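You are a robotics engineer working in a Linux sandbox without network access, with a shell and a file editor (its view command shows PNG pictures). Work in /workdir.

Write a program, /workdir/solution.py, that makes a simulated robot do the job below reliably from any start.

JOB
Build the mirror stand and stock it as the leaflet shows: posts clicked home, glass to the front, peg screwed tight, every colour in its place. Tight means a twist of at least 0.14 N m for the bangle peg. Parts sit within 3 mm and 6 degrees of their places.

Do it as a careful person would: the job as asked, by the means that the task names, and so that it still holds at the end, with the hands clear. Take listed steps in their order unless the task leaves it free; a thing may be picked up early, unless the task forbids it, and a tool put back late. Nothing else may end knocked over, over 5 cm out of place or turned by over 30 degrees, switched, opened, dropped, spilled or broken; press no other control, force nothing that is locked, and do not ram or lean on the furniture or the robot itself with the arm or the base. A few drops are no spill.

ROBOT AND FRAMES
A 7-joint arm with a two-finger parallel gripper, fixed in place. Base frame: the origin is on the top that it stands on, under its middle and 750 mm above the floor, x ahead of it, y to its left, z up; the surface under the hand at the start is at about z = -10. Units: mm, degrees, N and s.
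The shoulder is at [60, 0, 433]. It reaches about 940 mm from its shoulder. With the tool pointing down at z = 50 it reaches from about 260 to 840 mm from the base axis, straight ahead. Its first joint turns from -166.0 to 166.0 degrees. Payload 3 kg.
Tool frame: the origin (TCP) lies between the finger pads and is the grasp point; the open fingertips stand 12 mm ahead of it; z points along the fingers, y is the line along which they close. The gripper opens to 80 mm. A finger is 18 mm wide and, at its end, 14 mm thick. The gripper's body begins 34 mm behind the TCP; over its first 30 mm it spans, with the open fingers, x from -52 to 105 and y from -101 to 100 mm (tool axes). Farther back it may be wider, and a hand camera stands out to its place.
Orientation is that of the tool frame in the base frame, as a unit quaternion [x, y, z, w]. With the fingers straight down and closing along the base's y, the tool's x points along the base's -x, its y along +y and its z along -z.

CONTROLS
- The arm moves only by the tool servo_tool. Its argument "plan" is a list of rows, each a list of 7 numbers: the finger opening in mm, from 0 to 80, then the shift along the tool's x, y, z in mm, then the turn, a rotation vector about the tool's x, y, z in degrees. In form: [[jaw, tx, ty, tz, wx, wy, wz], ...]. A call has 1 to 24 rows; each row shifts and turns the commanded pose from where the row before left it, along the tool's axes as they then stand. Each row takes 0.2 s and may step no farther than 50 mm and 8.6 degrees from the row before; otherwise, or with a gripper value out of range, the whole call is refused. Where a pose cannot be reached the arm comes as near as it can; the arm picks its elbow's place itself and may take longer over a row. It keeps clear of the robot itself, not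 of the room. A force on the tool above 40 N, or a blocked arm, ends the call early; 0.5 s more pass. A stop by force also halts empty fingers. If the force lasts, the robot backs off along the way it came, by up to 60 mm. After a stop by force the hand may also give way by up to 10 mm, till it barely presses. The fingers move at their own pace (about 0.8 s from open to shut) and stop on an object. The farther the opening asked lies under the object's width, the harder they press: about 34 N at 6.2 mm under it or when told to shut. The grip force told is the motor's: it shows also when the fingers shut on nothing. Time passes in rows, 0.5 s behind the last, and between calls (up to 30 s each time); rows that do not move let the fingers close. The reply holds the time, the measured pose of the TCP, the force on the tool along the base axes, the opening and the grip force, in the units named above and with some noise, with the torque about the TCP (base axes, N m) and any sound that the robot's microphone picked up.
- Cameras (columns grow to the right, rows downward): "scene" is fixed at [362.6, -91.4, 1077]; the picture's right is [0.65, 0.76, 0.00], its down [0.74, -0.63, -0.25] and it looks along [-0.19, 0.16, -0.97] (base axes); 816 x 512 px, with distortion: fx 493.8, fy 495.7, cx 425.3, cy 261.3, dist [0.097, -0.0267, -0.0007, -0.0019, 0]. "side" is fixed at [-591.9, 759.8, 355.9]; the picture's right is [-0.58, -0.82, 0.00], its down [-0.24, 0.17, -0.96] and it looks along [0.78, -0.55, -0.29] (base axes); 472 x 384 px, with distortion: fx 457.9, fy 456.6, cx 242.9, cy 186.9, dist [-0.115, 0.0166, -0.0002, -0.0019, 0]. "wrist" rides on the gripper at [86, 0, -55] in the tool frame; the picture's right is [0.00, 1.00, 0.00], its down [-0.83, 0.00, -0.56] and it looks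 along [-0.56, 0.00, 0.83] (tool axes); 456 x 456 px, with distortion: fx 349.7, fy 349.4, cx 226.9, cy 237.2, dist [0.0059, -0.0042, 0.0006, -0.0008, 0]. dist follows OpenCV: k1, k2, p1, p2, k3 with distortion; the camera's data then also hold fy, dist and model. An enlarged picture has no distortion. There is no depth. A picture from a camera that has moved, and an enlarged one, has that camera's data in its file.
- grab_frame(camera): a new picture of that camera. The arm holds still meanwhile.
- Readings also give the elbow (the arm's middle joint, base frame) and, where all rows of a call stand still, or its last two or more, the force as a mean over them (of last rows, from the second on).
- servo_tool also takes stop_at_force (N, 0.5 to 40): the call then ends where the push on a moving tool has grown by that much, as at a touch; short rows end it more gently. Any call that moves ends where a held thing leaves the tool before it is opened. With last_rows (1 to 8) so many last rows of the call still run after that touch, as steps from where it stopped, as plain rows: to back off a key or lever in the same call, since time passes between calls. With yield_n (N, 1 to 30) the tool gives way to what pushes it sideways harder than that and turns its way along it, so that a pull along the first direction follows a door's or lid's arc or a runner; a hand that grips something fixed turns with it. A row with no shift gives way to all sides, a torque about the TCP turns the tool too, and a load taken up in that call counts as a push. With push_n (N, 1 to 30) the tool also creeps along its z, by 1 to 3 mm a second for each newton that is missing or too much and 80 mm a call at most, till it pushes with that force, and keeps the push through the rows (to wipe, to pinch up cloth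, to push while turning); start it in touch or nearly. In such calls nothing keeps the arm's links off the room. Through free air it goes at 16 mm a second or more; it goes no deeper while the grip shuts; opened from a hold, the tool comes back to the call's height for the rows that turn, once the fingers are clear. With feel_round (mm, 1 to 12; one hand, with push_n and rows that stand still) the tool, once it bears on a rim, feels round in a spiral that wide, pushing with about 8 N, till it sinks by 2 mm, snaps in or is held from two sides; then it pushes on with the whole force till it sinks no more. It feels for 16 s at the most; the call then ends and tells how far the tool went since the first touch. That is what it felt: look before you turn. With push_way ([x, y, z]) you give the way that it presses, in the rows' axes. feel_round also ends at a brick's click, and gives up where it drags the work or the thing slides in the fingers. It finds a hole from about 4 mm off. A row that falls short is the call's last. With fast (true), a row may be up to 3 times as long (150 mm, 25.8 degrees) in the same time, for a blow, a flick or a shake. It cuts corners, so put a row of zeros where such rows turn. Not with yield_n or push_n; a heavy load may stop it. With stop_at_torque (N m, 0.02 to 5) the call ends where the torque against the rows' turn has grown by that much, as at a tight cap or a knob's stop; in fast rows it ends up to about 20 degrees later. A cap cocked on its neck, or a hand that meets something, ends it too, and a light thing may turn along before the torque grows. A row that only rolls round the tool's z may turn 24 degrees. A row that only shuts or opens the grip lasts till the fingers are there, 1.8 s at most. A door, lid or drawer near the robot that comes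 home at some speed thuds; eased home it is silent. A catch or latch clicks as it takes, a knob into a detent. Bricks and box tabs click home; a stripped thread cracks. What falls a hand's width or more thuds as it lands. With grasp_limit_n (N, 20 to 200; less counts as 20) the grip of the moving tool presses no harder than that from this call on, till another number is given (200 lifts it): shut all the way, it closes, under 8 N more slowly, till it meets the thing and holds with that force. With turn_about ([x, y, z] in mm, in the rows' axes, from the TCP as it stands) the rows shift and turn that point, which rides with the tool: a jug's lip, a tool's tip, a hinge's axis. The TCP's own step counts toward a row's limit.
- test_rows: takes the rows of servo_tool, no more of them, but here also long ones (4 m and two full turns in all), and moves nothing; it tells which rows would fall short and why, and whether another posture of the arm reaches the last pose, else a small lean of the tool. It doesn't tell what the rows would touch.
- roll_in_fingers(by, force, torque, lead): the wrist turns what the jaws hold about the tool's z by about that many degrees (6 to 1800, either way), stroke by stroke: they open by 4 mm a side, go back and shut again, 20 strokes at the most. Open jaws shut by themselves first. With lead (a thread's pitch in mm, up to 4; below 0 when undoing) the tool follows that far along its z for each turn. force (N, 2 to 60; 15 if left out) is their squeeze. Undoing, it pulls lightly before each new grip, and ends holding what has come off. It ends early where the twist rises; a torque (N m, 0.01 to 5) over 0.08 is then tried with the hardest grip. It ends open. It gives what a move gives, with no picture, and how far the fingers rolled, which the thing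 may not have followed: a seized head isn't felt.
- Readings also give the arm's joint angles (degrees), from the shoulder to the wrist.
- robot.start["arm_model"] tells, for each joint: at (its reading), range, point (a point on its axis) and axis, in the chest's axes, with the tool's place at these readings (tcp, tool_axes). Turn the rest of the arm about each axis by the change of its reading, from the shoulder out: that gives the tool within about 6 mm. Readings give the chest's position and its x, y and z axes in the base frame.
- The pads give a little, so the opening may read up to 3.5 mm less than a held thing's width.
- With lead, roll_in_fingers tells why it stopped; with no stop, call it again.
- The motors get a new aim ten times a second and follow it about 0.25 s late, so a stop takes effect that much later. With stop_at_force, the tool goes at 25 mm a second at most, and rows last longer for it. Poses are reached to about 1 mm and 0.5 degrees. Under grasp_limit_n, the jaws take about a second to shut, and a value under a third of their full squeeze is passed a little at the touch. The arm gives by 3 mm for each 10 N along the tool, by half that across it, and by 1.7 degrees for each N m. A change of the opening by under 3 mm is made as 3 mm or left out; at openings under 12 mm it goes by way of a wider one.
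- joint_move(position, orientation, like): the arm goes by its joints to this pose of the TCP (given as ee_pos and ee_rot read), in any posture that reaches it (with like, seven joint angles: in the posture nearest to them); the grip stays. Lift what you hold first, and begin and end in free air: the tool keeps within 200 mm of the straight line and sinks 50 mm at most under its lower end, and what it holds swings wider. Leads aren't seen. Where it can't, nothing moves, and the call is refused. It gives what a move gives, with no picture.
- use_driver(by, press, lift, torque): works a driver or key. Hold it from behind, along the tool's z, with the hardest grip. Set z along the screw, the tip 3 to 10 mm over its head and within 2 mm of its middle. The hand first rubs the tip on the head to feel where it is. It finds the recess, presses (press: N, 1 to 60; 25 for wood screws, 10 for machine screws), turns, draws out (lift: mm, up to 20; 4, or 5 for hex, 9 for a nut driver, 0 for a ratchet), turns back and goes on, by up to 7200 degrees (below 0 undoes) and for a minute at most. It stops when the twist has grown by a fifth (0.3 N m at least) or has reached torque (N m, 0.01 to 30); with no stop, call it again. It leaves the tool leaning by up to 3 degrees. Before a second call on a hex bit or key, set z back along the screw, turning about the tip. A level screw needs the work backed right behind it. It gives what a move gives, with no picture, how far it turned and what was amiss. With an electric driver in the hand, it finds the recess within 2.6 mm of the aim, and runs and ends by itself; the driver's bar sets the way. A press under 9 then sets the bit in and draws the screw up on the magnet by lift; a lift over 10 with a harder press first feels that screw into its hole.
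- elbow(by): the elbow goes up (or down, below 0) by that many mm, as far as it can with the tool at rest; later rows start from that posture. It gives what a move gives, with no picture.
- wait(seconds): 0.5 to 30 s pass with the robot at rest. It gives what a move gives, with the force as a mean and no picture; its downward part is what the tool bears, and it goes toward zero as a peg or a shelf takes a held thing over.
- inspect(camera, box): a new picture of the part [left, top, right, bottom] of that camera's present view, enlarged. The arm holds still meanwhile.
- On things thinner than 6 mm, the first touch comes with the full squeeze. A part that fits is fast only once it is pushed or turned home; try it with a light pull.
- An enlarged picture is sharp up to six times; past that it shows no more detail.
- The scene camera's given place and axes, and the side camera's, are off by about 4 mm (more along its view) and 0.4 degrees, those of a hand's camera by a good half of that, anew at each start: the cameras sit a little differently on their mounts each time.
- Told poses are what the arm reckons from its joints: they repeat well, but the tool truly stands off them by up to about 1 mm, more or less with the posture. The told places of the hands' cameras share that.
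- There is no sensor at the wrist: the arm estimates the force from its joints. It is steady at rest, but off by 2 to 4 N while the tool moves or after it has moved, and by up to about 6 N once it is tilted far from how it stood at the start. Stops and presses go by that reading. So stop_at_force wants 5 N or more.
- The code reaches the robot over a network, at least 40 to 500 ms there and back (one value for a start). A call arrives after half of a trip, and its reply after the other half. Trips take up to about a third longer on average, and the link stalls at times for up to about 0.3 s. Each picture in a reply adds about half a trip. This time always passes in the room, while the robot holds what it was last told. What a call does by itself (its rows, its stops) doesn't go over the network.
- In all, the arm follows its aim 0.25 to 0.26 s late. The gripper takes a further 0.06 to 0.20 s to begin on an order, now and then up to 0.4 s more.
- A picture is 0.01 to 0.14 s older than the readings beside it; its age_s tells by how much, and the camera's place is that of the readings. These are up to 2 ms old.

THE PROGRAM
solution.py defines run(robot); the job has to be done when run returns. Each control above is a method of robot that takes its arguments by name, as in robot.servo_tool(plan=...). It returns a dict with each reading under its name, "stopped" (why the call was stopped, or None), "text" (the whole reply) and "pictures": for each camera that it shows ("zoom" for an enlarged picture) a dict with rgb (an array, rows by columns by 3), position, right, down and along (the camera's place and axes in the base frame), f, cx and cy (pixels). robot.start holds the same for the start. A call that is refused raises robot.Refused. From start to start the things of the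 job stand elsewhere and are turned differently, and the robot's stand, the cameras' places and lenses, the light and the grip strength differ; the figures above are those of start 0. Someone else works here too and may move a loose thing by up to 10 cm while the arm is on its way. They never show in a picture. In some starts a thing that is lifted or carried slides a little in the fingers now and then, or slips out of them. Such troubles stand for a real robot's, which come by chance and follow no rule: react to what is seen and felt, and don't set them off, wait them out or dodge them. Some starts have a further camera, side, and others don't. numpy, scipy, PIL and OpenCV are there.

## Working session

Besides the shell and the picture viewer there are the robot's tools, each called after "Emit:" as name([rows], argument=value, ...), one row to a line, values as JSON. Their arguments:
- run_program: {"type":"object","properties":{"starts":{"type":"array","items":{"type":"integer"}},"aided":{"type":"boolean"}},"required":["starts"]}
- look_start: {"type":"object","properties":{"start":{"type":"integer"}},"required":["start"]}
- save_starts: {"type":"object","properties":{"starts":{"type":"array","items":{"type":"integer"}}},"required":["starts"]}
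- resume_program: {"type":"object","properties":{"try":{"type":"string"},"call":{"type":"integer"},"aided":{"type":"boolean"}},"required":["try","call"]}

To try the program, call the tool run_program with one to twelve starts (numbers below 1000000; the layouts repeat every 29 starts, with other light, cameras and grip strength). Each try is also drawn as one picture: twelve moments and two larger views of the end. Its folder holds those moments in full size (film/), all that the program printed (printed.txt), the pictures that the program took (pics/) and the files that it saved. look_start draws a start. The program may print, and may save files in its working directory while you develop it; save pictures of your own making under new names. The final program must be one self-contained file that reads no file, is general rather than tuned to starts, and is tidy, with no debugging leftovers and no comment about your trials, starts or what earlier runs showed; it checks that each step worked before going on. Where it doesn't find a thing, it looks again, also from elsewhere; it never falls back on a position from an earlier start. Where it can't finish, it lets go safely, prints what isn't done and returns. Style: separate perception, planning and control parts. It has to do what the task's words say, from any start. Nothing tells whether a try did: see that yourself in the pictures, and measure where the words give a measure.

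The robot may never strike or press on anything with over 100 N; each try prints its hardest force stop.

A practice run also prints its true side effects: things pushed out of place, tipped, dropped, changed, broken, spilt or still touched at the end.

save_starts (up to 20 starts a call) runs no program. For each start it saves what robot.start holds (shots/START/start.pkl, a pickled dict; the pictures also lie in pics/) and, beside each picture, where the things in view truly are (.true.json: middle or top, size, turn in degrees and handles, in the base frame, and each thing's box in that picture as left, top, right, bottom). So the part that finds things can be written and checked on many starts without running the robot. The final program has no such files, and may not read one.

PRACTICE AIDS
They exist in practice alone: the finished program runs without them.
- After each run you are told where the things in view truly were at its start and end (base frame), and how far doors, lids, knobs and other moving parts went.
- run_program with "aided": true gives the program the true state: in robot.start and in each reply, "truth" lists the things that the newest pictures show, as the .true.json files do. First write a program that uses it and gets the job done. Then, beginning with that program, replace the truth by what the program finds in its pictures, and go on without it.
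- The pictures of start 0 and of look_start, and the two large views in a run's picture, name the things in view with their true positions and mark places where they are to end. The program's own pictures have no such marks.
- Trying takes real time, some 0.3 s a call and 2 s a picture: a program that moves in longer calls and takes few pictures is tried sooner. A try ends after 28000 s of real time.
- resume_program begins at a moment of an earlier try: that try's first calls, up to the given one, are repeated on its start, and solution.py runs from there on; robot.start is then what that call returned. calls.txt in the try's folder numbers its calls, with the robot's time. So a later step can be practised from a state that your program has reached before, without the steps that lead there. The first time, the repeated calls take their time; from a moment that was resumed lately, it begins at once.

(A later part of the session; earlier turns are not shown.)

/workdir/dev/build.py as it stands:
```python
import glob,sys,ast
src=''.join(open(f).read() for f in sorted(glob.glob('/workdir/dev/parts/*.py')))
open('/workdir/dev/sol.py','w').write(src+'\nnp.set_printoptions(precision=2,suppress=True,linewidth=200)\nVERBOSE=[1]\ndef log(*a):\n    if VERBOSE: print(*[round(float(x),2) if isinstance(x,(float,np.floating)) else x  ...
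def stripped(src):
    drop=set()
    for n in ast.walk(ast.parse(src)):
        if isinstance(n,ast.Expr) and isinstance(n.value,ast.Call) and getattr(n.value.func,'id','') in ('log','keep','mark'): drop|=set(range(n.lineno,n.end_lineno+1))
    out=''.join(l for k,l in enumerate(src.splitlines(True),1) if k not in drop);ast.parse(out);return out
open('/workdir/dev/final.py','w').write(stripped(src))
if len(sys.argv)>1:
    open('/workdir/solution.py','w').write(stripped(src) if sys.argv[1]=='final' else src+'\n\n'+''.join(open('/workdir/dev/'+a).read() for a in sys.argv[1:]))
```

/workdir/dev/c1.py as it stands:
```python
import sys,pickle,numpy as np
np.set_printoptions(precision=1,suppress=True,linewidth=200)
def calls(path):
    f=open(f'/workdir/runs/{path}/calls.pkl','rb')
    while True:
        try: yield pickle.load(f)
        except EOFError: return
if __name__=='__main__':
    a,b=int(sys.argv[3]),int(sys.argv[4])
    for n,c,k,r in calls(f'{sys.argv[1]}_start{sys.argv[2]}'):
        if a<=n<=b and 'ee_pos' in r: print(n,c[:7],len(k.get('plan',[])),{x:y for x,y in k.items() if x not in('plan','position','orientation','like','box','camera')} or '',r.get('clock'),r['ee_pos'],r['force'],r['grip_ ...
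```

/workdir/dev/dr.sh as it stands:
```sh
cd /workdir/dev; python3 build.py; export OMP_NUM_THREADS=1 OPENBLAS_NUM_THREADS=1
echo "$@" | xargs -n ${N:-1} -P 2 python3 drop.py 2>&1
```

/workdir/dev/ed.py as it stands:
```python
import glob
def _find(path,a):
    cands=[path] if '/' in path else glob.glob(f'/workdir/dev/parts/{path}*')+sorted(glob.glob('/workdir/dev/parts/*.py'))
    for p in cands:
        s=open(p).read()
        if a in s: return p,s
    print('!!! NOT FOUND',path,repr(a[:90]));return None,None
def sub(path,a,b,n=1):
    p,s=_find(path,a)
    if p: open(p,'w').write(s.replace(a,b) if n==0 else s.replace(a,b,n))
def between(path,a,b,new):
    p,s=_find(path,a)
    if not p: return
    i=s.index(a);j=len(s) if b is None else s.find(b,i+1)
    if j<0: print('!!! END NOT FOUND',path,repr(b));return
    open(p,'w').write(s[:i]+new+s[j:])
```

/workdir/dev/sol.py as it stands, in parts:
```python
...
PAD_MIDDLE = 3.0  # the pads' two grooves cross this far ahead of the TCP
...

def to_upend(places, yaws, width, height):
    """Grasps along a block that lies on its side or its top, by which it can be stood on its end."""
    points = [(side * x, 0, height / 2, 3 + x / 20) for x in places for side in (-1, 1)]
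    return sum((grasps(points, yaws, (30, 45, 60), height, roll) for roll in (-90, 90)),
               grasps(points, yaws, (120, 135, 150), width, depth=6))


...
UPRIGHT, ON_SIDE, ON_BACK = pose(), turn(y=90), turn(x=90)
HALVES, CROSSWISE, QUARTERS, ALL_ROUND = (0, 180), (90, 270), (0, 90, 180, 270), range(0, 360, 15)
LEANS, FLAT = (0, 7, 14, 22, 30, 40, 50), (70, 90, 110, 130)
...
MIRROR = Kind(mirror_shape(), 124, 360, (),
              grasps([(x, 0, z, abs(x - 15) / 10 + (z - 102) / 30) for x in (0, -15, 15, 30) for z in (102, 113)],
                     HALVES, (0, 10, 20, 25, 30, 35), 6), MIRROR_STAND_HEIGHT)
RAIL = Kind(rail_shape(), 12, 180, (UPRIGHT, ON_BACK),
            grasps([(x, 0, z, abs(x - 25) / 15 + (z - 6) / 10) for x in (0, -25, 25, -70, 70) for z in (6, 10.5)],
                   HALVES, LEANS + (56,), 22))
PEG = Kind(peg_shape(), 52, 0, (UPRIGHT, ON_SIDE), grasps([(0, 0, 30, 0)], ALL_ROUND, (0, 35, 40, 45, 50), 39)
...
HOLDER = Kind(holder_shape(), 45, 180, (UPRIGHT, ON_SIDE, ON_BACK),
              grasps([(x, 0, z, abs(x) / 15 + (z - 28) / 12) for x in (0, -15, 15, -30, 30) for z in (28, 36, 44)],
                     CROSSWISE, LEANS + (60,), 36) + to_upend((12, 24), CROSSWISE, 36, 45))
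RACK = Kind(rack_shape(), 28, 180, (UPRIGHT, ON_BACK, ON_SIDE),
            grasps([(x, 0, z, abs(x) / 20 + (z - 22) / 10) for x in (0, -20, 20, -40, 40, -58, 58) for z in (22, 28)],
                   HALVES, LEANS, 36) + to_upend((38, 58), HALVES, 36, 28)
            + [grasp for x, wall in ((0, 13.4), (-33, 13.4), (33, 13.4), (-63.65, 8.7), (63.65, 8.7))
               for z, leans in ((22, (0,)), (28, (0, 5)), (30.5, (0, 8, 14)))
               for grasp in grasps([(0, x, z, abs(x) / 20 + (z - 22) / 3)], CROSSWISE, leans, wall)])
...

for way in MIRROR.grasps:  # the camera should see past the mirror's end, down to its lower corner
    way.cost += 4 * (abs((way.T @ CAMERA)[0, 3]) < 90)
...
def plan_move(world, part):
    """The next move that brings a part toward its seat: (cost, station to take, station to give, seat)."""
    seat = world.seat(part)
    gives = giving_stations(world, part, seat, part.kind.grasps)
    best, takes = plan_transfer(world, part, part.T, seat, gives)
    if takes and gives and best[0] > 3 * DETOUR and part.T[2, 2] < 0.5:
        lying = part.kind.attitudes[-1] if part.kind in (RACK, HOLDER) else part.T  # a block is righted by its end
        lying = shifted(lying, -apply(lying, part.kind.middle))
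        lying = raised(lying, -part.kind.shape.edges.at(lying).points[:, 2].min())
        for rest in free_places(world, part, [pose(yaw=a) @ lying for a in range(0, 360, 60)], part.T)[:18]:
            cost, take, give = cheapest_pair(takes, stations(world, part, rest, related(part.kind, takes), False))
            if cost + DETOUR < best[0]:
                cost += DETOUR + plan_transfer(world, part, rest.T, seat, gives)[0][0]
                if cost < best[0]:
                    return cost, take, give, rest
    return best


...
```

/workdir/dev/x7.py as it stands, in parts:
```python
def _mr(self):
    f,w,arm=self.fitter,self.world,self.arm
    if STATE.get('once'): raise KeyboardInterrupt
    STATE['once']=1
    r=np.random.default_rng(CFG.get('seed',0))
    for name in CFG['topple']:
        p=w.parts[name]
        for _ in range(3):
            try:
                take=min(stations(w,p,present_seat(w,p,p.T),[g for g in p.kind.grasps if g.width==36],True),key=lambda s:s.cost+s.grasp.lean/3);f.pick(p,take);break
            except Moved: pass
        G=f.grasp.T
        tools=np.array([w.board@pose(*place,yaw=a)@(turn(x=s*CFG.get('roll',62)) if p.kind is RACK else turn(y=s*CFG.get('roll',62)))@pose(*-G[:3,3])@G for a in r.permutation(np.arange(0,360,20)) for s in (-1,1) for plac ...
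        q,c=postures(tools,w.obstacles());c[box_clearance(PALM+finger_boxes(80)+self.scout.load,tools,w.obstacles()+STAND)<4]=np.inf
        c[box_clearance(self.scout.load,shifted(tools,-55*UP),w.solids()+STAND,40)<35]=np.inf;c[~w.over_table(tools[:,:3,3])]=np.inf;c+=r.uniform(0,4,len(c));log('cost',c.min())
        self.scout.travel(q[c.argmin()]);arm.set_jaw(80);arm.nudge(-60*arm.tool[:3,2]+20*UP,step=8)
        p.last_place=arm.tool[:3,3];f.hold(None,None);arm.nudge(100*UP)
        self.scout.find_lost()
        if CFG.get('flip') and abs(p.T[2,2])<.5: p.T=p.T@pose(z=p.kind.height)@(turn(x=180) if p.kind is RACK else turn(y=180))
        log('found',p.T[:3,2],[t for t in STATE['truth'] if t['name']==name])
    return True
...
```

View /tmp/a.png

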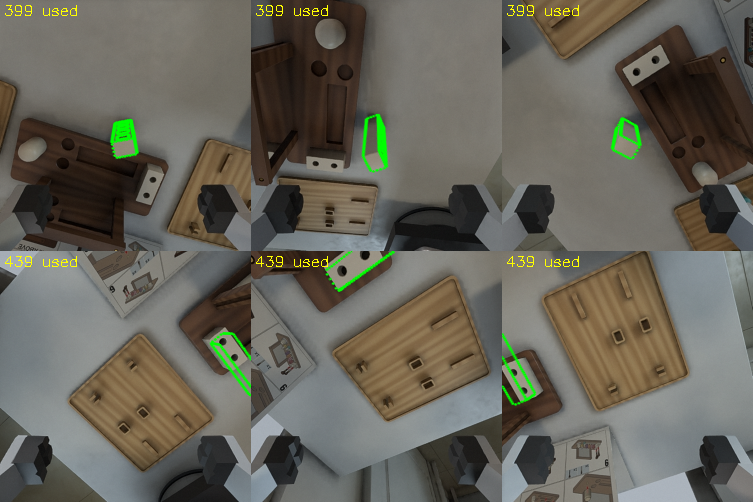

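```bash
cd /workdir/dev && echo '{"aided":1,"setbacks":5,"script":"x7.py","resume":["062_start246",269],"roll":70,"flip":1,"topple":["brush holder","lipstick rack"]}' > cfg.json; sed -i 's/for z in (82,)/for z in (92,)/' x7.py; python3 build.py dev.py
```

```text
(no output)
```

Emit:
resume_program(try="062_start246", call=269, aided=true)

```text
start 246: the program ran to its end; ended at 1034 s after 225 calls; force stops 0; side effects: none; picture: runs/067_start246/film.png
truly, at the start (base frame, mm): mirror middle [419.0, -49.0, 60.0], turned -87.0 degrees; top rail middle [234.0, -57.0, 12.0], turned -87.0 degrees; bangle middle [437.0, -794.0, 6.0], turned -93.0 degrees; lipstick rack middle [265.0, -689.0, 12.0], turned -93.0 degrees; brush holder middle [156.0, -668.0, 14.0], turned 111.0 degrees; red lipstick middle [367.0, -806.0, 34.0], turned 10.0 degrees; pink lipstick middle [331.0, -633.0, 34.0], turned -93.0 degrees; orange lipstick middle [345.0, -750.0, 34.0], turned 21.0 degrees; purple lipstick middle [328.0, -678.0, 34.0], turned -93.0 degrees; teal nail polish middle [390.0, -651.0, 31.0], turned -93.0 degrees; yellow nail polish middle [316.0, -809.0, 31.0], turned -53.0 degrees; black powder brush middle [437.0, -644.0, 59.0], turned 128.0 degrees; white blusher brush middle [451.0, -710.0, 59.0], turned -93.0 degrees; grooved post middle [316.0, 6.0, 72.0], turned -87.0 degrees; grooved post middle [319.0, -54.0, 72.0], turned -87.0 degrees; bangle peg middle [322.0, -124.0, 24.0], turned 93.0 degrees
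truly, at the end (base frame, mm): mirror middle [413.0, -400.0, 76.0], turned -88.0 degrees; top rail middle [413.0, -401.0, 145.0], turned 92.0 degrees; bangle middle [437.0, -794.0, 6.0], turned -93.0 degrees; lipstick rack middle [322.0, -371.0, 16.0], turned 92.0 degrees; brush holder middle [332.0, -268.0, 24.0], turned -88.0 degrees; red lipstick middle [367.0, -806.0, 34.0], turned 10.0 degrees; pink lipstick middle [331.0, -633.0, 34.0], turned -93.0 degrees; orange lipstick middle [345.0, -750.0, 34.0], turned 21.0 degrees; purple lipstick middle [328.0, -678.0, 34.0], turned -93.0 degrees; teal nail polish middle [390.0, -651.0, 31.0], turned -93.0 degrees; yellow nail polish middle [316.0, -809.0, 31.0], turned -53.0 degrees; black powder brush middle [437.0, -644.0, 59.0], turned 128.0 degrees; white blusher brush middle [451.0, -710.0, 59.0], turned -93.0 degrees; grooved post middle [416.0, -489.0, 76.0], turned -88.0 degrees; grooved post middle [411.0, -313.0, 76.0], turned -88.0 degrees; bangle peg middle [337.0, -528.0, 40.0], turned 68.0 degrees
                                                                                                                                                                                                                                                                                                                                                                                                                                                                                                                                                                                                                                                                                                                                                                                                                                                                                                                                                                                                                                                                                                                                                                                                                                                                                                                                                                     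                                                                                                                                                                                                                                                                                                                                                                                                                                                                                                                                                                                                                                                                                                                                                                                                                                                                                                                                                                                                                                                                                                                                                             
open: ['red lipstick', 'pink lipstick', 'orange lipstick'] 382 s
```

```bash
cd /workdir/dev && grep -h "found\|==\|spot\|Setback\|placed\|TRUE" ../runs/067_start246/printed.txt | sed 's/  */ /g' | cut -c1-80; python3 - <<'EOF'
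from c1 import *
t=[r['truth'] for n,c,k,r in calls('067_start246') if r.get('truth')][-1]
print([x['tilt'] for x in t if x['name'] in('brush holder','lipstick rack')])
EOF
echo '{"aided":1,"setbacks":10}' > cfg.json; python3 build.py dev.py
```

```text
[298] spot brush holder 0.69 [ 155.32 -453.86 9.59 0.08 -1. 0. ]
[298] found [-0.08 1. -0. ] [{'name': 'brush holder', 'centre': [156.0, -454.0, 
[326] spot lipstick rack 0.66 [ 134.44 -244.03 9.47 0.18 0.98 0. ]
[326] found [-0.18 -0.98 -0. ] [{'name': 'lipstick rack', 'centre': [135.0, -244
[326] == brush holder 2.75 2.44 lean 90.0 [ 2.6 -13.5 22.5] h 0.0 [-127.4 55.62 
[351] == brush holder 0.59 1.45 lean 30.0 [-0. -1.5 30.6] h 0.0 [-67.97 65.61 -6
Setback: the brush holder has shifted
[356] == brush holder 1.42 1.12 lean 22.0 [ 0. 1.12 30.78] h 0.0 [-124.78 54.15 
[406] placed brush holder True 0.85 0.33
[406] == lipstick rack 4.35 3.77 lean 90.0 [-40.12 -2.12 14. ] h 0.0 [-34.33 44.
[431] == lipstick rack 1.28 0.43 lean 22.0 [-1.12 0. 24.78] h 0.0 [ -26.82 43.85
Setback: the lipstick rack has shifted
[437] == lipstick rack 0.45 0.43 lean 22.0 [-1.12 0. 24.78] h 0.0 [-75.86 58.28 
[463] == lipstick rack 0.38 0.06 lean 0.0 [ 0. 0. 25.] h 0.0 [-64.17 41.43 0.07 
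[489] placed lipstick rack True 0.45 1.64
[0, 0]
```

```bash
cd /workdir/dev && python3 - <<'EOF'
from ed import *
sub('52','''        lying = part.kind.attitudes[-1] if part.kind in (RACK, HOLDER) else part.T  # a block is righted by its end
''','''        lying = ON_END.get(part.kind, part.T)
''')
sub('20','''                   HALVES, LEANS + (56,), 22))''','''                   HALVES, LEANS + (56,), 22) + to_upend((70, 88), HALVES, 22, 12))''')
sub('20','''for way in MIRROR.grasps:''','''ON_END = {RAIL: ON_SIDE, RACK: ON_SIDE, HOLDER: ON_BACK}  # a block that has tipped over is righted by way of this

for way in MIRROR.grasps:''')
EOF
ATT=1 bash dr.sh rail:0:6 holder:0:4; echo '{"aided":1,"setbacks":10}' > cfg.json; python3 build.py dev.py
```

```text
top rail 0 FAIL  | 1 FAIL  | 2 FAIL  | 3 FAIL  | 4 FAIL  | 5 FAIL 
brush holder 0 lay:bruho up:bruho | 1 up:pinli up:purli lay:bruho | 2 lay:bruho | 3 lay:bruho
```

```bash
cd /workdir/dev && python3 - <<'EOF'
from ed import *
sub('20','''height, roll) for roll''','''height, roll, 12 - width / 4) for roll''')
EOF
ATT=1 bash dr.sh rail:0:4 rail:4:8
```

```text
top rail 4 lay:topra | 5 lay:topra | 6 lay:topra | 7 lay:topra
top rail 0 lay:topra | 1 lay:topra | 2 lay:topra | 3 lay:topra
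```

```bash
cd /workdir/dev && python3 - <<'EOF'
from ed import *
sub('20','''height, roll, 12 - width / 4) for roll''','''height, roll, depth) for roll''')
sub('20','''def to_upend(places, yaws, width, height):''','''def to_upend(places, yaws, width, height, depth=PAD_MIDDLE):''')
sub('20','''HALVES, 22, 12))''','''HALVES, 22, 12, 6.5))''')
EOF
python3 build.py dev.py; cat cfg.json
```

```text
{"aided":1,"setbacks":10}
```

Emit:
run_program(starts=[252,253,254,255,256,257,258,259,260,261,262,263], aided=true)

```text
start 252: the program ran to its end; ended at 1713 s after 1047 calls; force stops 0; side effects: none; picture: runs/068_start252/film.png
truly, at the start (base frame, mm): mirror middle [78.0, 432.0, 65.0], turned -45.0 degrees; top rail middle [-52.0, 300.0, 17.0], turned -45.0 degrees; bangle middle [595.0, -76.0, 11.0], turned -44.0 degrees; lipstick rack middle [404.0, -137.0, 17.0], turned -44.0 degrees; brush holder middle [498.0, -198.0, 26.0], turned -44.0 degrees; red lipstick middle [387.0, -59.0, 39.0], turned -88.0 degrees; pink lipstick middle [556.0, -154.0, 39.0], turned -173.0 degrees; orange lipstick middle [478.0, -274.0, 33.0], turned 148.0 degrees; purple lipstick middle [543.0, -111.0, 39.0], turned -72.0 degrees; teal nail polish middle [456.0, -18.0, 36.0], turned -44.0 degrees; yellow nail polish middle [499.0, -60.0, 36.0], turned -44.0 degrees; black powder brush middle [497.0, 95.0, 9.0], turned -111.0 degrees; white blusher brush middle [541.0, -10.0, 65.0], turned -44.0 degrees; grooved post middle [-35.0, 403.0, 77.0], turned -45.0 degrees; grooved post middle [7.0, 361.0, 77.0], turned -45.0 degrees; bangle peg middle [49.0, 296.0, 23.0], turned -18.0 degrees
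truly, at the end (base frame, mm): mirror middle [340.0, 197.0, 81.0], turned -51.0 degrees; top rail middle [339.0, 196.0, 150.0], turned 129.0 degrees; bangle middle [356.0, 49.0, 27.0], turned -121.0 degrees; lipstick rack middle [249.0, 164.0, 21.0], turned -51.0 degrees; brush holder middle [195.0, 253.0, 30.0], turned 129.0 degrees; red lipstick middle [218.0, 203.0, 47.0], turned -51.0 degrees; pink lipstick middle [239.0, 177.0, 47.0], turned 129.0 degrees; orange lipstick middle [259.0, 151.0, 47.0], turned -141.0 degrees; purple lipstick middle [280.0, 126.0, 47.0], turned -141.0 degrees; teal nail polish middle [298.0, 84.0, 40.0], turned 44.0 degrees; yellow nail polish middle [335.0, 114.0, 40.0], turned -99.0 degrees; black powder brush middle [211.0, 266.0, 73.0], turned 50.0 degrees; white blusher brush middle [179.0, 241.0, 73.0], turned 84.0 degrees; grooved post middle [395.0, 127.0, 82.0], turned -52.0 degrees; grooved post middle [285.0, 265.0, 82.0], turned -51.0 degrees; bangle peg middle [355.0, 49.0, 45.0], turned -141.0 degrees
                                                                                                                                                                                                                                                                                                                                                                                                                                                                                                                                                                                                                                                                                                                                                                                                                                                                                                                                                                                                                                                                                                                                                                                                                                                                                                                                                                                 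                                                                                                                                                                                                                                                                                                                                                                                                                                                                                                                                                                                                                                                                                                                                                                                                                                                                                                                                                                                                                                                                                                                                                                                                  
open: [] 1752 s

start 253: the program ran to its end; ended at 371 s after 219 calls; force stops 0; side effects: none; picture: runs/068_start253/film.png
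truly, at the start (base frame, mm): mirror middle [349.0, 288.0, 65.0], turned -64.0 degrees; top rail middle [183.0, 207.0, 17.0], turned -64.0 degrees; bangle middle [437.0, -482.0, 11.0], turned -25.0 degrees; lipstick rack middle [233.0, -444.0, 17.0], turned -79.0 degrees; brush holder middle [87.0, -392.0, 19.0], turned 8.0 degrees; red lipstick middle [310.0, -462.0, 39.0], turned -85.0 degrees; pink lipstick middle [314.0, -505.0, 39.0], turned -6.0 degrees; orange lipstick middle [365.0, -489.0, 39.0], turned 167.0 degrees; purple lipstick middle [291.0, -418.0, 39.0], turned -79.0 degrees; teal nail polish middle [344.0, -377.0, 36.0], turned -79.0 degrees; yellow nail polish middle [355.0, -436.0, 36.0], turned -79.0 degrees; black powder brush middle [408.0, -366.0, 64.0], turned -79.0 degrees; white blusher brush middle [418.0, -420.0, 64.0], turned -79.0 degrees; grooved post middle [233.0, 298.0, 77.0], turned -64.0 degrees; grooved post middle [260.0, 244.0, 77.0], turned -64.0 degrees; bangle peg middle [291.0, 181.0, 29.0], turned 116.0 degrees
truly, at the end (base frame, mm): mirror middle [349.0, 288.0, 65.0], turned -64.0 degrees; top rail middle [183.0, 207.0, 17.0], turned -64.0 degrees; bangle middle [437.0, -482.0, 11.0], turned -25.0 degrees; lipstick rack middle [233.0, -444.0, 17.0], turned -79.0 degrees; brush holder middle [87.0, -392.0, 19.0], turned 8.0 degrees; red lipstick middle [310.0, -462.0, 39.0], turned -85.0 degrees; pink lipstick middle [314.0, -505.0, 39.0], turned -6.0 degrees; orange lipstick middle [365.0, -489.0, 39.0], turned 167.0 degrees; purple lipstick middle [291.0, -418.0, 39.0], turned -79.0 degrees; teal nail polish middle [344.0, -377.0, 36.0], turned -79.0 degrees; yellow nail polish middle [355.0, -436.0, 36.0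], turned -79.0 degrees; black powder brush middle [408.0, -366.0, 64.0], turned -79.0 degrees; white blusher brush middle [418.0, -420.0, 64.0], turned -79.0 degrees; grooved post middle [447.0, 50.0, 8.0], turned -171.0 degrees; grooved post middle [420.0, -188.0, 81.0], turned 92.0 degrees; bangle peg middle [291.0, 181.0, 29.0], turned 116.0 degrees
                                                                                                                                                                                                                                                                                                                                                                                                                                                                                                                                                                                                                                                                                                                                                                                                                                                                                                                                                                                                                                                                                                                                                                                                                                                                                                                                                                                                                                                                                                                                                                                                                                                                                                                                                                                                                                                                                                                                                                                                                                                                                                                            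                                                                                                                                                                                                                                                                                                                                                                                                                     
open: ['second post', 'mirror', 'top rail'] 430 s

start 254: the program ran to its end; ended at 1299 s after 787 calls; force stops 0; side effects: none; picture: runs/068_start254/film.png
truly, at the start (base frame, mm): mirror middle [387.0, 265.0, 61.0], turned -95.0 degrees; top rail middle [202.0, 282.0, 13.0], turned -95.0 degrees; bangle middle [344.0, -442.0, 7.0], turned -99.0 degrees; lipstick rack middle [86.0, -276.0, 7.0], turned 33.0 degrees; brush holder middle [189.0, -433.0, 22.0], turned -99.0 degrees; red lipstick middle [270.0, -446.0, 35.0], turned 9.0 degrees; pink lipstick middle [254.0, -271.0, 35.0], turned -99.0 degrees; orange lipstick middle [425.0, -360.0, 29.0], turned -99.0 degrees; purple lipstick middle [247.0, -316.0, 35.0], turned -99.0 degrees; teal nail polish middle [316.0, -306.0, 32.0], turned 35.0 degrees; yellow nail polish middle [302.0, -354.0, 32.0], turned -99.0 degrees; black powder brush middle [409.0, -280.0, 11.0], turned 50.0 degrees; white blusher brush middle [367.0, -359.0, 61.0], turned -99.0 degrees; grooved post middle [292.0, 334.0, 73.0], turned -95.0 degrees; grooved post middle [287.0, 274.0, 73.0], turned -95.0 degrees; bangle peg middle [281.0, 204.0, 25.0], turned 85.0 degrees
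truly, at the end (base frame, mm): mirror middle [399.0, -42.0, 77.0], turned -95.0 degrees; top rail middle [399.0, -43.0, 146.0], turned 85.0 degrees; bangle middle [308.0, -162.0, 23.0], turned 16.0 degrees; lipstick rack middle [311.0, -4.0, 17.0], turned -95.0 degrees; brush holder middle [333.0, 98.0, 26.0], turned -95.0 degrees; red lipstick middle [315.0, 46.0, 43.0], turned -95.0 degrees; pink lipstick middle [313.0, 12.0, 43.0], turned 175.0 degrees; orange lipstick middle [310.0, -20.0, 43.0], turned -95.0 degrees; purple lipstick middle [307.0, -53.0, 43.0], turned 175.0 degrees; teal nail polish middle [291.0, -96.0, 36.0], turned -103.0 degrees; yellow nail polish middle [338.0, -100.0, 36.0], turned -145.0 degrees; black powder brush middle [353.0, 96.0, 69.0], turned -70.0 degrees; white blusher brush middle [313.0, 100.0, 69.0], turned 132.0 degrees; grooved post middle [406.0, 45.0, 77.0], turned -95.0 degrees; grooved post middle [391.0, -131.0, 77.0], turned -95.0 degrees; bangle peg middle [308.0, -161.0, 41.0], turned 140.0 degrees
                                                                                                                                                                                                                                                                                                                                                                                                                                                                                                                                                                                                                                                                                                                                                                                                                                                                                                                                                                                                                                                                                                                                                                                                                                                                                                                                                                                 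                                                                                                                                                                                                                                                                                                                                                                                                                                                                                                                                                                                                                                                                                                                                                                                                                                                                                                                                                                                                                                                                                                                                                                                                  
open: [] 1391 s

start 255: the program ran to its end; ended at 1112 s after 641 calls; force stops 0; side effects: none; picture: runs/068_start255/film.png
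truly, at the start (base frame, mm): mirror middle [372.0, 245.0, 64.0], turned -96.0 degrees; top rail middle [188.0, 263.0, 16.0], turned -96.0 degrees; bangle middle [432.0, -487.0, 10.0], turned -89.0 degrees; lipstick rack middle [253.0, -395.0, 16.0], turned -89.0 degrees; brush holder middle [277.0, -505.0, 25.0], turned -89.0 degrees; red lipstick middle [314.0, -450.0, 38.0], turned -57.0 degrees; pink lipstick middle [314.0, -334.0, 38.0], turned -89.0 degrees; orange lipstick middle [357.0, -493.0, 38.0], turned 170.0 degrees; purple lipstick middle [315.0, -379.0, 38.0], turned -89.0 degrees; teal nail polish middle [375.0, -348.0, 35.0], turned -89.0 degrees; yellow nail polish middle [375.0, -408.0, 35.0], turned -89.0 degrees; black powder brush middle [440.0, -347.0, 64.0], turned -89.0 degrees; white blusher brush middle [440.0, -402.0, 64.0], turned -89.0 degrees; grooved post middle [279.0, 315.0, 76.0], turned -96.0 degrees; grooved post middle [273.0, 255.0, 76.0], turned -96.0 degrees; bangle peg middle [266.0, 185.0, 28.0], turned 84.0 degrees
truly, at the end (base frame, mm): mirror middle [434.0, -80.0, 80.0], turned -86.0 degrees; top rail middle [434.0, -80.0, 149.0], turned 94.0 degrees; bangle middle [363.0, -211.0, 26.0], turned -160.0 degrees; lipstick rack middle [342.0, -55.0, 20.0], turned -86.0 degrees; brush holder middle [349.0, 49.0, 29.0], turned 94.0 degrees; red lipstick middle [338.0, -5.0, 46.0], turned 4.0 degrees; pink lipstick middle [340.0, -38.0, 46.0], turned -86.0 degrees; orange lipstick middle [343.0, -71.0, 46.0], turned -86.0 degrees; purple lipstick middle [345.0, -105.0, 46.0], turned -86.0 degrees; teal nail polish middle [336.0, -149.0, 39.0], turned -10.0 degrees; yellow nail polish middle [383.0, -146.0, 39.0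], turned -132.0 degrees; black powder brush middle [369.0, 50.0, 72.0], turned -26.0 degrees; white blusher brush middle [329.0, 47.0, 72.0], turned -71.0 degrees; grooved post middle [428.0, 7.0, 81.0], turned -86.0 degrees; grooved post middle [440.0, -169.0, 81.0], turned -86.0 degrees; bangle peg middle [363.0, -211.0, 44.0], turned 168.0 degrees
                                                                                                                                                                                                                                                                                                                                                                                                                                                                                                                                                                                                                                                                                                                                                                                                                                                                                                                                                                                                                                                                                                                                                                                                                                                                                                                                                                                                                                                                                                                                                                                                                                                                                                                                                                                                                                                                                                                                                                                                                                                                                                                              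                                                                                                                                                                                                                                                                                                                                                                                                                                                     
open: [] 1095 s

start 256: the program ran to its end; ended at 1771 s after 966 calls; force stops 0; side effects: none; picture: runs/068_start256/film.png
truly, at the start (base frame, mm): mirror middle [98.0, 457.0, 59.0], turned -53.0 degrees; top rail middle [-51.0, 347.0, 11.0], turned -53.0 degrees; bangle middle [570.0, -67.0, 5.0], turned 76.0 degrees; lipstick rack middle [366.0, -99.0, 11.0], turned -50.0 degrees; brush holder middle [254.0, -84.0, 14.0], turned -146.0 degrees; red lipstick middle [486.0, -99.0, 33.0], turned 52.0 degrees; pink lipstick middle [419.0, 26.0, 33.0], turned 31.0 degrees; orange lipstick middle [363.0, -29.0, 33.0], turned -123.0 degrees; purple lipstick middle [404.0, -48.0, 33.0], turned -50.0 degrees; teal nail polish middle [492.0, -147.0, 30.0], turned -58.0 degrees; yellow nail polish middle [469.0, -33.0, 30.0], turned -50.0 degrees; black powder brush middle [487.0, 113.0, 15.0], turned -32.0 degrees; white blusher brush middle [516.0, 12.0, 59.0], turned -50.0 degrees; grooved post middle [-18.0, 446.0, 71.0], turned -53.0 degrees; grooved post middle [18.0, 397.0, 71.0], turned -53.0 degrees; bangle peg middle [59.0, 341.0, 23.0], turned 127.0 degrees
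truly, at the end (base frame, mm): mirror middle [335.0, 250.0, 75.0], turned -50.0 degrees; top rail middle [335.0, 250.0, 144.0], turned 130.0 degrees; bangle middle [353.0, 103.0, 21.0], turned 25.0 degrees; lipstick rack middle [246.0, 217.0, 15.0], turned -50.0 degrees; brush holder middle [190.0, 304.0, 24.0], turned -50.0 degrees; red lipstick middle [214.0, 255.0, 41.0], turned 40.0 degrees; pink lipstick middle [235.0, 230.0, 41.0], turned 40.0 degrees; orange lipstick middle [256.0, 205.0, 41.0], turned -50.0 degrees; purple lipstick middle [278.0, 179.0, 41.0], turned -50.0 degrees; teal nail polish middle [296.0, 136.0, 34.0], turned -16.0 degrees; yellow nail polish middle [333.0, 167.0, 34.0], turned -102.0 degrees; black powder brush middle [206.0, 317.0, 67.0], turned 10.0 degrees; white blusher brush middle [176.0, 291.0, 67.0], turned -36.0 degrees; grooved post middle [279.0, 317.0, 76.0], turned -50.0 degrees; grooved post middle [392.0, 182.0, 76.0], turned -50.0 degrees; bangle peg middle [354.0, 102.0, 39.0], turned -157.0 degrees
                                                                                                                                                                                                                                                                                                                                                                                                                                                                                                                                                                                                                                                                                                                                                                                                                                                                                                                                                                                                                                                                                                                                                                                                                                                                                                                                                                                 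                                                                                                                                                                                                                                                                                                                                                                                                                                                                                                                                                                                                                                                                                                                                                                                                                                                                                                                                                                                                                                                                                                                                                                                                  
open: [] 1751 s

start 257: the program ran to its end; ended at 1103 s after 663 calls; force stops 0; side effects: none; picture: runs/068_start257/film.png
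truly, at the start (base frame, mm): mirror middle [9.0, 492.0, 66.0], turned -46.0 degrees; top rail middle [-124.0, 365.0, 18.0], turned -46.0 degrees; bangle middle [547.0, 41.0, 12.0], turned -39.0 degrees; lipstick rack middle [297.0, -188.0, 12.0], turned 152.0 degrees; brush holder middle [461.0, -89.0, 27.0], turned -39.0 degrees; red lipstick middle [424.0, -7.0, 40.0], turned -39.0 degrees; pink lipstick middle [359.0, 68.0, 40.0], turned -55.0 degrees; orange lipstick middle [514.0, -38.0, 40.0], turned -169.0 degrees; purple lipstick middle [390.0, 21.0, 40.0], turned -39.0 degrees; teal nail polish middle [416.0, 120.0, 37.0], turned -141.0 degrees; yellow nail polish middle [456.0, 33.0, 37.0], turned 94.0 degrees; black powder brush middle [463.0, 207.0, 10.0], turned -83.0 degrees; white blusher brush middle [488.0, 102.0, 66.0], turned -39.0 degrees; grooved post middle [-104.0, 467.0, 78.0], turned -46.0 degrees; grooved post middle [-63.0, 423.0, 78.0], turned -46.0 degrees; bangle peg middle [6.0, 382.0, 24.0], turned 90.0 degrees
truly, at the end (base frame, mm): mirror middle [268.0, 290.0, 82.0], turned -47.0 degrees; top rail middle [269.0, 290.0, 151.0], turned 133.0 degrees; bangle middle [297.0, 144.0, 28.0], turned -115.0 degrees; lipstick rack middle [181.0, 252.0, 22.0], turned -47.0 degrees; brush holder middle [120.0, 336.0, 31.0], turned 133.0 degrees; red lipstick middle [147.0, 288.0, 48.0], turned 44.0 degrees; pink lipstick middle [169.0, 264.0, 48.0], turned -47.0 degrees; orange lipstick middle [192.0, 239.0, 48.0], turned -136.0 degrees; purple lipstick middle [215.0, 215.0, 48.0], turned 43.0 degrees; teal nail polish middle [237.0, 175.0, 41.0], turned 144.0 degrees; yellow nail polish middle [271.0, 208.0, 41.0], turned 33.0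 degrees; black powder brush middle [135.0, 349.0, 74.0], turned 62.0 degrees; white blusher brush middle [106.0, 321.0, 74.0], turned 148.0 degrees; grooved post middle [330.0, 226.0, 82.0], turned -47.0 degrees; grooved post middle [209.0, 354.0, 82.0], turned -47.0 degrees; bangle peg middle [297.0, 144.0, 46.0], turned 43.0 degrees
                                                                                                                                                                                                                                                                                                                                                                                                                                                                                                                                                                                                                                                                                                                                                                                                                                                                                                                                                                                                                                                                                                                                                                                                                                                                                                                                                                                                                                                                                                                                                                                                                                                                                                                                                                                                                                                                                                                                                                                                                                                                                                                                              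                                                                                                                                                                                                                                                                                                                                                                                                                                     
open: [] 1143 s

start 258: the program ran to its end; ended at 1183 s after 782 calls; force stops 0; side effects: none; picture: runs/068_start258/film.png
truly, at the start (base frame, mm): mirror middle [355.0, 356.0, 62.0], turned -79.0 degrees; top rail middle [173.0, 320.0, 14.0], turned -79.0 degrees; bangle middle [429.0, -377.0, 8.0], turned -85.0 degrees; lipstick rack middle [245.0, -298.0, 14.0], turned -85.0 degrees; brush holder middle [73.0, -212.0, 16.0], turned 152.0 degrees; red lipstick middle [316.0, -336.0, 36.0], turned 174.0 degrees; pink lipstick middle [450.0, -244.0, 36.0], turned -161.0 degrees; orange lipstick middle [211.0, -449.0, 30.0], turned -68.0 degrees; purple lipstick middle [284.0, -232.0, 36.0], turned 115.0 degrees; teal nail polish middle [400.0, -228.0, 33.0], turned 177.0 degrees; yellow nail polish middle [367.0, -302.0, 33.0], turned -85.0 degrees; black powder brush middle [331.0, -383.0, 12.0], turned 52.0 degrees; white blusher brush middle [432.0, -292.0, 61.0], turned -85.0 degrees; grooved post middle [245.0, 395.0, 74.0], turned -79.0 degrees; grooved post middle [257.0, 337.0, 74.0], turned -79.0 degrees; bangle peg middle [264.0, 282.0, 20.0], turned 66.0 degrees
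truly, at the end (base frame, mm): mirror middle [424.0, 6.0, 78.0], turned -85.0 degrees; top rail middle [425.0, 5.0, 147.0], turned 95.0 degrees; bangle middle [355.0, -126.0, 24.0], turned -80.0 degrees; lipstick rack middle [332.0, 30.0, 18.0], turned -85.0 degrees; brush holder middle [337.0, 134.0, 26.0], turned -85.0 degrees; red lipstick middle [329.0, 79.0, 44.0], turned -176.0 degrees; pink lipstick middle [331.0, 47.0, 44.0], turned -175.0 degrees; orange lipstick middle [334.0, 14.0, 44.0], turned 5.0 degrees; purple lipstick middle [336.0, -20.0, 44.0], turned 95.0 degrees; teal nail polish middle [328.0, -64.0, 37.0], turned 137.0 degrees; yellow nail polish middle [375.0, -61.0, 37.0], turned -127.0 degrees; black powder brush middle [356.0, 136.0, 69.0], turned 173.0 degrees; white blusher brush middle [316.0, 133.0, 69.0], turned -70.0 degrees; grooved post middle [418.0, 93.0, 78.0], turned -85.0 degrees; grooved post middle [432.0, -82.0, 78.0], turned -85.0 degrees; bangle peg middle [355.0, -126.0, 42.0], turned 31.0 degrees
                                                                                                                                                                                                                                                                                                                                                                                                                                                                                                                                                                                                                                                                                                                                                                                                                                                                                                                                                                                                                                                                                                                                                                                                                                                                                                                                                                                        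                                                                                                                                                                                                                                                                                                                                                                                                                                                                                                                                                                                                                                                                                                                                                                                                                                                                                                                                                                                                                                                                                                                                                                                           
open: [] 1225 s

start 259: the program ran to its end; ended at 1239 s after 745 calls; force stops 0; side effects: none; picture: runs/068_start259/film.png
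truly, at the start (base frame, mm): mirror middle [8.0, 470.0, 64.0], turned -28.0 degrees; top rail middle [-78.0, 306.0, 16.0], turned -28.0 degrees; bangle middle [578.0, 6.0, 10.0], turned -41.0 degrees; lipstick rack middle [390.0, -66.0, 16.0], turned -41.0 degrees; brush holder middle [283.0, -109.0, 18.0], turned -137.0 degrees; red lipstick middle [453.0, -39.0, 38.0], turned -41.0 degrees; pink lipstick middle [453.0, 108.0, 38.0], turned -29.0 degrees; orange lipstick middle [566.0, -60.0, 38.0], turned 40.0 degrees; purple lipstick middle [419.0, -9.0, 38.0], turned -41.0 degrees; teal nail polish middle [436.0, 68.0, 35.0], turned 79.0 degrees; yellow nail polish middle [481.0, 17.0, 35.0], turned -41.0 degrees; black powder brush middle [505.0, 141.0, 13.0], turned 30.0 degrees; white blusher brush middle [520.0, 69.0, 63.0], turned -41.0 degrees; grooved post middle [-91.0, 409.0, 76.0], turned -28.0 degrees; grooved post middle [-38.0, 381.0, 76.0], turned -28.0 degrees; bangle peg middle [24.0, 349.0, 28.0], turned 152.0 degrees
truly, at the end (base frame, mm): mirror middle [306.0, 274.0, 80.0], turned -41.0 degrees; top rail middle [306.0, 274.0, 149.0], turned 139.0 degrees; bangle middle [349.0, 132.0, 26.0], turned 68.0 degrees; lipstick rack middle [224.0, 227.0, 20.0], turned -41.0 degrees; brush holder middle [155.0, 304.0, 28.0], turned -41.0 degrees; red lipstick middle [187.0, 259.0, 46.0], turned 49.0 degrees; pink lipstick middle [211.0, 238.0, 46.0], turned 49.0 degrees; orange lipstick middle [236.0, 216.0, 46.0], turned -41.0 degrees; purple lipstick middle [261.0, 194.0, 46.0], turned -41.0 degrees; teal nail polish middle [286.0, 156.0, 39.0], turned 128.0 degrees; yellow nail polish middle [318.0, 192.0, 39.0], turned -94.0 degrees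; black powder brush middle [168.0, 319.0, 71.0], turned 137.0 degrees; white blusher brush middle [142.0, 289.0, 71.0], turned -148.0 degrees; grooved post middle [240.0, 332.0, 80.0], turned -41.0 degrees; grooved post middle [373.0, 217.0, 80.0], turned -41.0 degrees; bangle peg middle [349.0, 132.0, 44.0], turned 129.0 degrees
                                                                                                                                                                                                                                                                                                                                                                                                                                                                                                                                                                                                                                                                                                                                                                                                                                                                                                                                                                                                                                                                                                                                                                                                                                                                                                                                                                                                                                                                                                                                                                                                                                                                                                                                                                                                                                                                                                                                                                                                                                                                                                                                                   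                                                                                                                                                                                                                                                                                                                                                                                                                                
open: [] 1292 s

start 260: the program ran to its end; ended at 1146 s after 658 calls; force stops 0; side effects: none; picture: runs/068_start260/film.png
truly, at the start (base frame, mm): mirror middle [64.0, 497.0, 60.0], turned -44.0 degrees; top rail middle [-64.0, 363.0, 12.0], turned -44.0 degrees; bangle middle [570.0, 26.0, 6.0], turned 172.0 degrees; lipstick rack middle [374.0, -36.0, 12.0], turned -47.0 degrees; brush holder middle [238.0, -95.0, 15.0], turned -175.0 degrees; red lipstick middle [450.0, -17.0, 34.0], turned 60.0 degrees; pink lipstick middle [425.0, 7.0, 34.0], turned -128.0 degrees; orange lipstick middle [471.0, -78.0, 34.0], turned 13.0 degrees; purple lipstick middle [538.0, -58.0, 34.0], turned 29.0 degrees; teal nail polish middle [450.0, 84.0, 31.0], turned 164.0 degrees; yellow nail polish middle [473.0, 36.0, 31.0], turned -47.0 degrees; black powder brush middle [514.0, 121.0, 10.0], turned -140.0 degrees; white blusher brush middle [517.0, 84.0, 60.0], turned -47.0 degrees; grooved post middle [-48.0, 466.0, 72.0], turned -44.0 degrees; grooved post middle [-5.0, 424.0, 72.0], turned -44.0 degrees; bangle peg middle [46.0, 376.0, 24.0], turned 136.0 degrees
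truly, at the end (base frame, mm): mirror middle [316.0, 291.0, 76.0], turned -45.0 degrees; top rail middle [316.0, 290.0, 145.0], turned 135.0 degrees; bangle middle [347.0, 145.0, 22.0], turned 112.0 degrees; lipstick rack middle [229.0, 249.0, 16.0], turned 135.0 degrees; brush holder middle [166.0, 332.0, 25.0], turned 135.0 degrees; red lipstick middle [194.0, 285.0, 42.0], turned 135.0 degrees; pink lipstick middle [217.0, 261.0, 42.0], turned -135.0 degrees; orange lipstick middle [240.0, 237.0, 42.0], turned 47.0 degrees; purple lipstick middle [264.0, 214.0, 42.0], turned 47.0 degrees; teal nail polish middle [287.0, 174.0, 35.0], turned -165.0 degrees; yellow nail polish middle [320.0, 207.0, 35.0], turned -95.0 degrees; black powder brush middle [180.0, 346.0, 68.0], turned 26.0 degrees; white blusher brush middle [152.0, 318.0, 68.0], turned 180.0 degrees; grooved post middle [378.0, 227.0, 77.0], turned -46.0 degrees; grooved post middle [254.0, 352.0, 77.0], turned -45.0 degrees; bangle peg middle [347.0, 145.0, 40.0], turned 79.0 degrees
                                                                                                                                                                                                                                                                                                                                                                                                                                                                                                                                                                                                                                                                                                                                                                                                                                                                                                                                                                                                                                                                                                                                                                                                                                                                                                                                                                                 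                                                                                                                                                                                                                                                                                                                                                                                                                                                                                                                                                                                                                                                                                                                                                                                                                                                                                                                                                                                                                                                                                                                                                                                                  
open: [] 1214 s

start 261: the program ran to its end; ended at 1221 s after 685 calls; force stops 1, the hardest at 49 N; side effects: none; picture: runs/068_start261/film.png
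truly, at the start (base frame, mm): mirror middle [65.0, 486.0, 68.0], turned -62.0 degrees; top rail middle [-98.0, 400.0, 20.0], turned -62.0 degrees; bangle middle [523.0, -54.0, 14.0], turned -51.0 degrees; lipstick rack middle [325.0, -93.0, 20.0], turned -51.0 degrees; brush holder middle [227.0, -199.0, 22.0], turned 37.0 degrees; red lipstick middle [441.0, -16.0, 42.0], turned -85.0 degrees; pink lipstick middle [436.0, 123.0, 36.0], turned 117.0 degrees; orange lipstick middle [354.0, 3.0, 42.0], turned 160.0 degrees; purple lipstick middle [384.0, -64.0, 42.0], turned -104.0 degrees; teal nail polish middle [392.0, 19.0, 39.0], turned -51.0 degrees; yellow nail polish middle [431.0, -129.0, 39.0], turned 7.0 degrees; black powder brush middle [442.0, 60.0, 67.0], turned -51.0 degrees; white blusher brush middle [477.0, 18.0, 67.0], turned -51.0 degrees; grooved post middle [-52.0, 492.0, 80.0], turned -62.0 degrees; grooved post middle [-23.0, 440.0, 80.0], turned -62.0 degrees; bangle peg middle [9.0, 378.0, 32.0], turned 118.0 degrees
truly, at the end (base frame, mm): mirror middle [296.0, 252.0, 84.0], turned -51.0 degrees; top rail middle [296.0, 252.0, 153.0], turned 129.0 degrees; bangle middle [312.0, 105.0, 30.0], turned -102.0 degrees; lipstick rack middle [205.0, 221.0, 24.0], turned -51.0 degrees; brush holder middle [152.0, 310.0, 32.0], turned 129.0 degrees; red lipstick middle [174.0, 260.0, 50.0], turned 39.0 degrees; pink lipstick middle [195.0, 234.0, 50.0], turned 39.0 degrees; orange lipstick middle [215.0, 208.0, 50.0], turned -141.0 degrees; purple lipstick middle [236.0, 182.0, 50.0], turned -141.0 degrees; teal nail polish middle [254.0, 140.0, 43.0], turned 18.0 degrees; yellow nail polish middle [292.0, 170.0, 43.0], turned -59.0 degrees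; black powder brush middle [168.0, 322.0, 75.0], turned 129.0 degrees; white blusher brush middle [136.0, 298.0, 75.0], turned 157.0 degrees; grooved post middle [241.0, 321.0, 84.0], turned -51.0 degrees; grooved post middle [351.0, 184.0, 84.0], turned -51.0 degrees; bangle peg middle [312.0, 105.0, 48.0], turned -174.0 degrees
                                                                                                                                                                                                                                                                                                                                                                                                                                                                                                                                                                                                                                                                                                                                                                                                                                                                                                                                                                                                                                                                                                                                                                                                                                                                                                                                                                                                                                                                                                                                                                                                                                                                                                                                                                                                                                                                                                                                                                                                                                                                                                                                                   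                                                                                                                                                                                                                                                                                                                                                                                                                                
open: [] 1253 s

start 262: the program ran to its end; ended at 994 s after 662 calls; force stops 0; side effects: none; picture: runs/068_start262/film.png
truly, at the start (base frame, mm): mirror middle [41.0, 478.0, 66.0], turned -59.0 degrees; top rail middle [-117.0, 382.0, 18.0], turned -59.0 degrees; bangle middle [573.0, -45.0, 12.0], turned -115.0 degrees; lipstick rack middle [362.0, -98.0, 18.0], turned -48.0 degrees; brush holder middle [347.0, -201.0, 21.0], turned -54.0 degrees; red lipstick middle [446.0, -74.0, 40.0], turned 57.0 degrees; pink lipstick middle [368.0, -12.0, 40.0], turned -48.0 degrees; orange lipstick middle [462.0, -141.0, 40.0], turned 15.0 degrees; purple lipstick middle [435.0, 36.0, 40.0], turned 133.0 degrees; teal nail polish middle [419.0, -9.0, 37.0], turned -51.0 degrees; yellow nail polish middle [462.0, -27.0, 37.0], turned -48.0 degrees; black powder brush middle [515.0, -122.0, 17.0], turned -120.0 degrees; white blusher brush middle [507.0, 20.0, 66.0], turned -48.0 degrees; grooved post middle [-76.0, 478.0, 78.0], turned -59.0 degrees; grooved post middle [-45.0, 426.0, 78.0], turned -59.0 degrees; bangle peg middle [-8.0, 367.0, 30.0], turned 121.0 degrees
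truly, at the end (base frame, mm): mirror middle [292.0, 264.0, 82.0], turned -47.0 degrees; top rail middle [293.0, 264.0, 151.0], turned 133.0 degrees; bangle middle [319.0, 119.0, 28.0], turned 8.0 degrees; lipstick rack middle [205.0, 226.0, 22.0], turned -47.0 degrees; brush holder middle [145.0, 311.0, 31.0], turned 133.0 degrees; red lipstick middle [172.0, 262.0, 48.0], turned 43.0 degrees; pink lipstick middle [194.0, 238.0, 48.0], turned -47.0 degrees; orange lipstick middle [216.0, 214.0, 48.0], turned 43.0 degrees; purple lipstick middle [239.0, 190.0, 48.0], turned 45.0 degrees; teal nail polish middle [259.0, 149.0, 41.0], turned -6.0 degrees; yellow nail polish middle [295.0, 182.0, 41.0], turned -64.0 degrees; black powder brush middle [159.0, 325.0, 74.0], turned 109.0 degrees; white blusher brush middle [130.0, 297.0, 74.0], turned 178.0 degrees; grooved post middle [233.0, 329.0, 82.0], turned -47.0 degrees; grooved post middle [352.0, 200.0, 82.0], turned -47.0 degrees; bangle peg middle [319.0, 118.0, 46.0], turned 154.0 degrees
                                                                                                                                                                                                                                                                                                                                                                                                                                                                                                                                                                                                                                                                                                                                                                                                                                                                                                                                                                                                                                                                                                                                                                                                                                                                                                                                                                                     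                                                                                                                                                                                                                                                                                                                                                                                                                                                                                                                                                                                                                                                                                                                                                                                                                                                                                                                                                                                                                                                                                                                                                                                              
open: [] 1088 s

start 263: the program ran to its end; ended at 1291 s after 842 calls; force stops 0; side effects: none; picture: runs/068_start263/film.png
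truly, at the start (base frame, mm): mirror middle [367.0, 296.0, 63.0], turned -100.0 degrees; top rail middle [184.0, 327.0, 15.0], turned -100.0 degrees; bangle middle [370.0, -423.0, 9.0], turned -91.0 degrees; lipstick rack middle [195.0, -325.0, 15.0], turned -91.0 degrees; brush holder middle [215.0, -435.0, 24.0], turned -91.0 degrees; red lipstick middle [256.0, -356.0, 37.0], turned -91.0 degrees; pink lipstick middle [258.0, -266.0, 37.0], turned -91.0 degrees; orange lipstick middle [293.0, -435.0, 37.0], turned 150.0 degrees; purple lipstick middle [244.0, -310.0, 37.0], turned -169.0 degrees; teal nail polish middle [327.0, -273.0, 34.0], turned -41.0 degrees; yellow nail polish middle [316.0, -342.0, 34.0], turned -91.0 degrees; black powder brush middle [408.0, -245.0, 13.0], turned 75.0 degrees; white blusher brush middle [382.0, -338.0, 63.0], turned -91.0 degrees; grooved post middle [278.0, 372.0, 75.0], turned -100.0 degrees; grooved post middle [268.0, 313.0, 75.0], turned -100.0 degrees; bangle peg middle [250.0, 259.0, 21.0], turned -66.0 degrees
truly, at the end (base frame, mm): mirror middle [393.0, -22.0, 79.0], turned -90.0 degrees; top rail middle [393.0, -22.0, 148.0], turned 89.0 degrees; bangle middle [313.0, -147.0, 25.0], turned 104.0 degrees; lipstick rack middle [303.0, 11.0, 19.0], turned 90.0 degrees; brush holder middle [318.0, 114.0, 28.0], turned 89.0 degrees; red lipstick middle [303.0, 60.0, 45.0], turned -1.0 degrees; pink lipstick middle [303.0, 27.0, 45.0], turned 180.0 degrees; orange lipstick middle [304.0, -6.0, 45.0], turned 179.0 degrees; purple lipstick middle [303.0, -39.0, 45.0], turned 179.0 degrees; teal nail polish middle [290.0, -82.0, 38.0], turned -100.0 degrees; yellow nail polish middle [338.0, -84.0, 38.0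], turned -139.0 degrees; black powder brush middle [338.0, 113.0, 71.0], turned -178.0 degrees; white blusher brush middle [298.0, 114.0, 71.0], turned 29.0 degrees; grooved post middle [394.0, 66.0, 80.0], turned -90.0 degrees; grooved post middle [393.0, -110.0, 80.0], turned -91.0 degrees; bangle peg middle [312.0, -146.0, 43.0], turned -87.0 degrees
                                                                                                                                                                                                                                                                                                                                                                                                                                                                                                                                                                                                                                                                                                                                                                                                                                                                                                                                                                                                                                                                                                                                                                                                                                                                                                                                                                                                                                                                                                                                                                                                                                                                                                                                                                                                                                                                                                                                                                                                                                                                                                                           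                                                                                                                                                                                                                                                                                                                                                                                                                                                        
open: [] 1359 s
```

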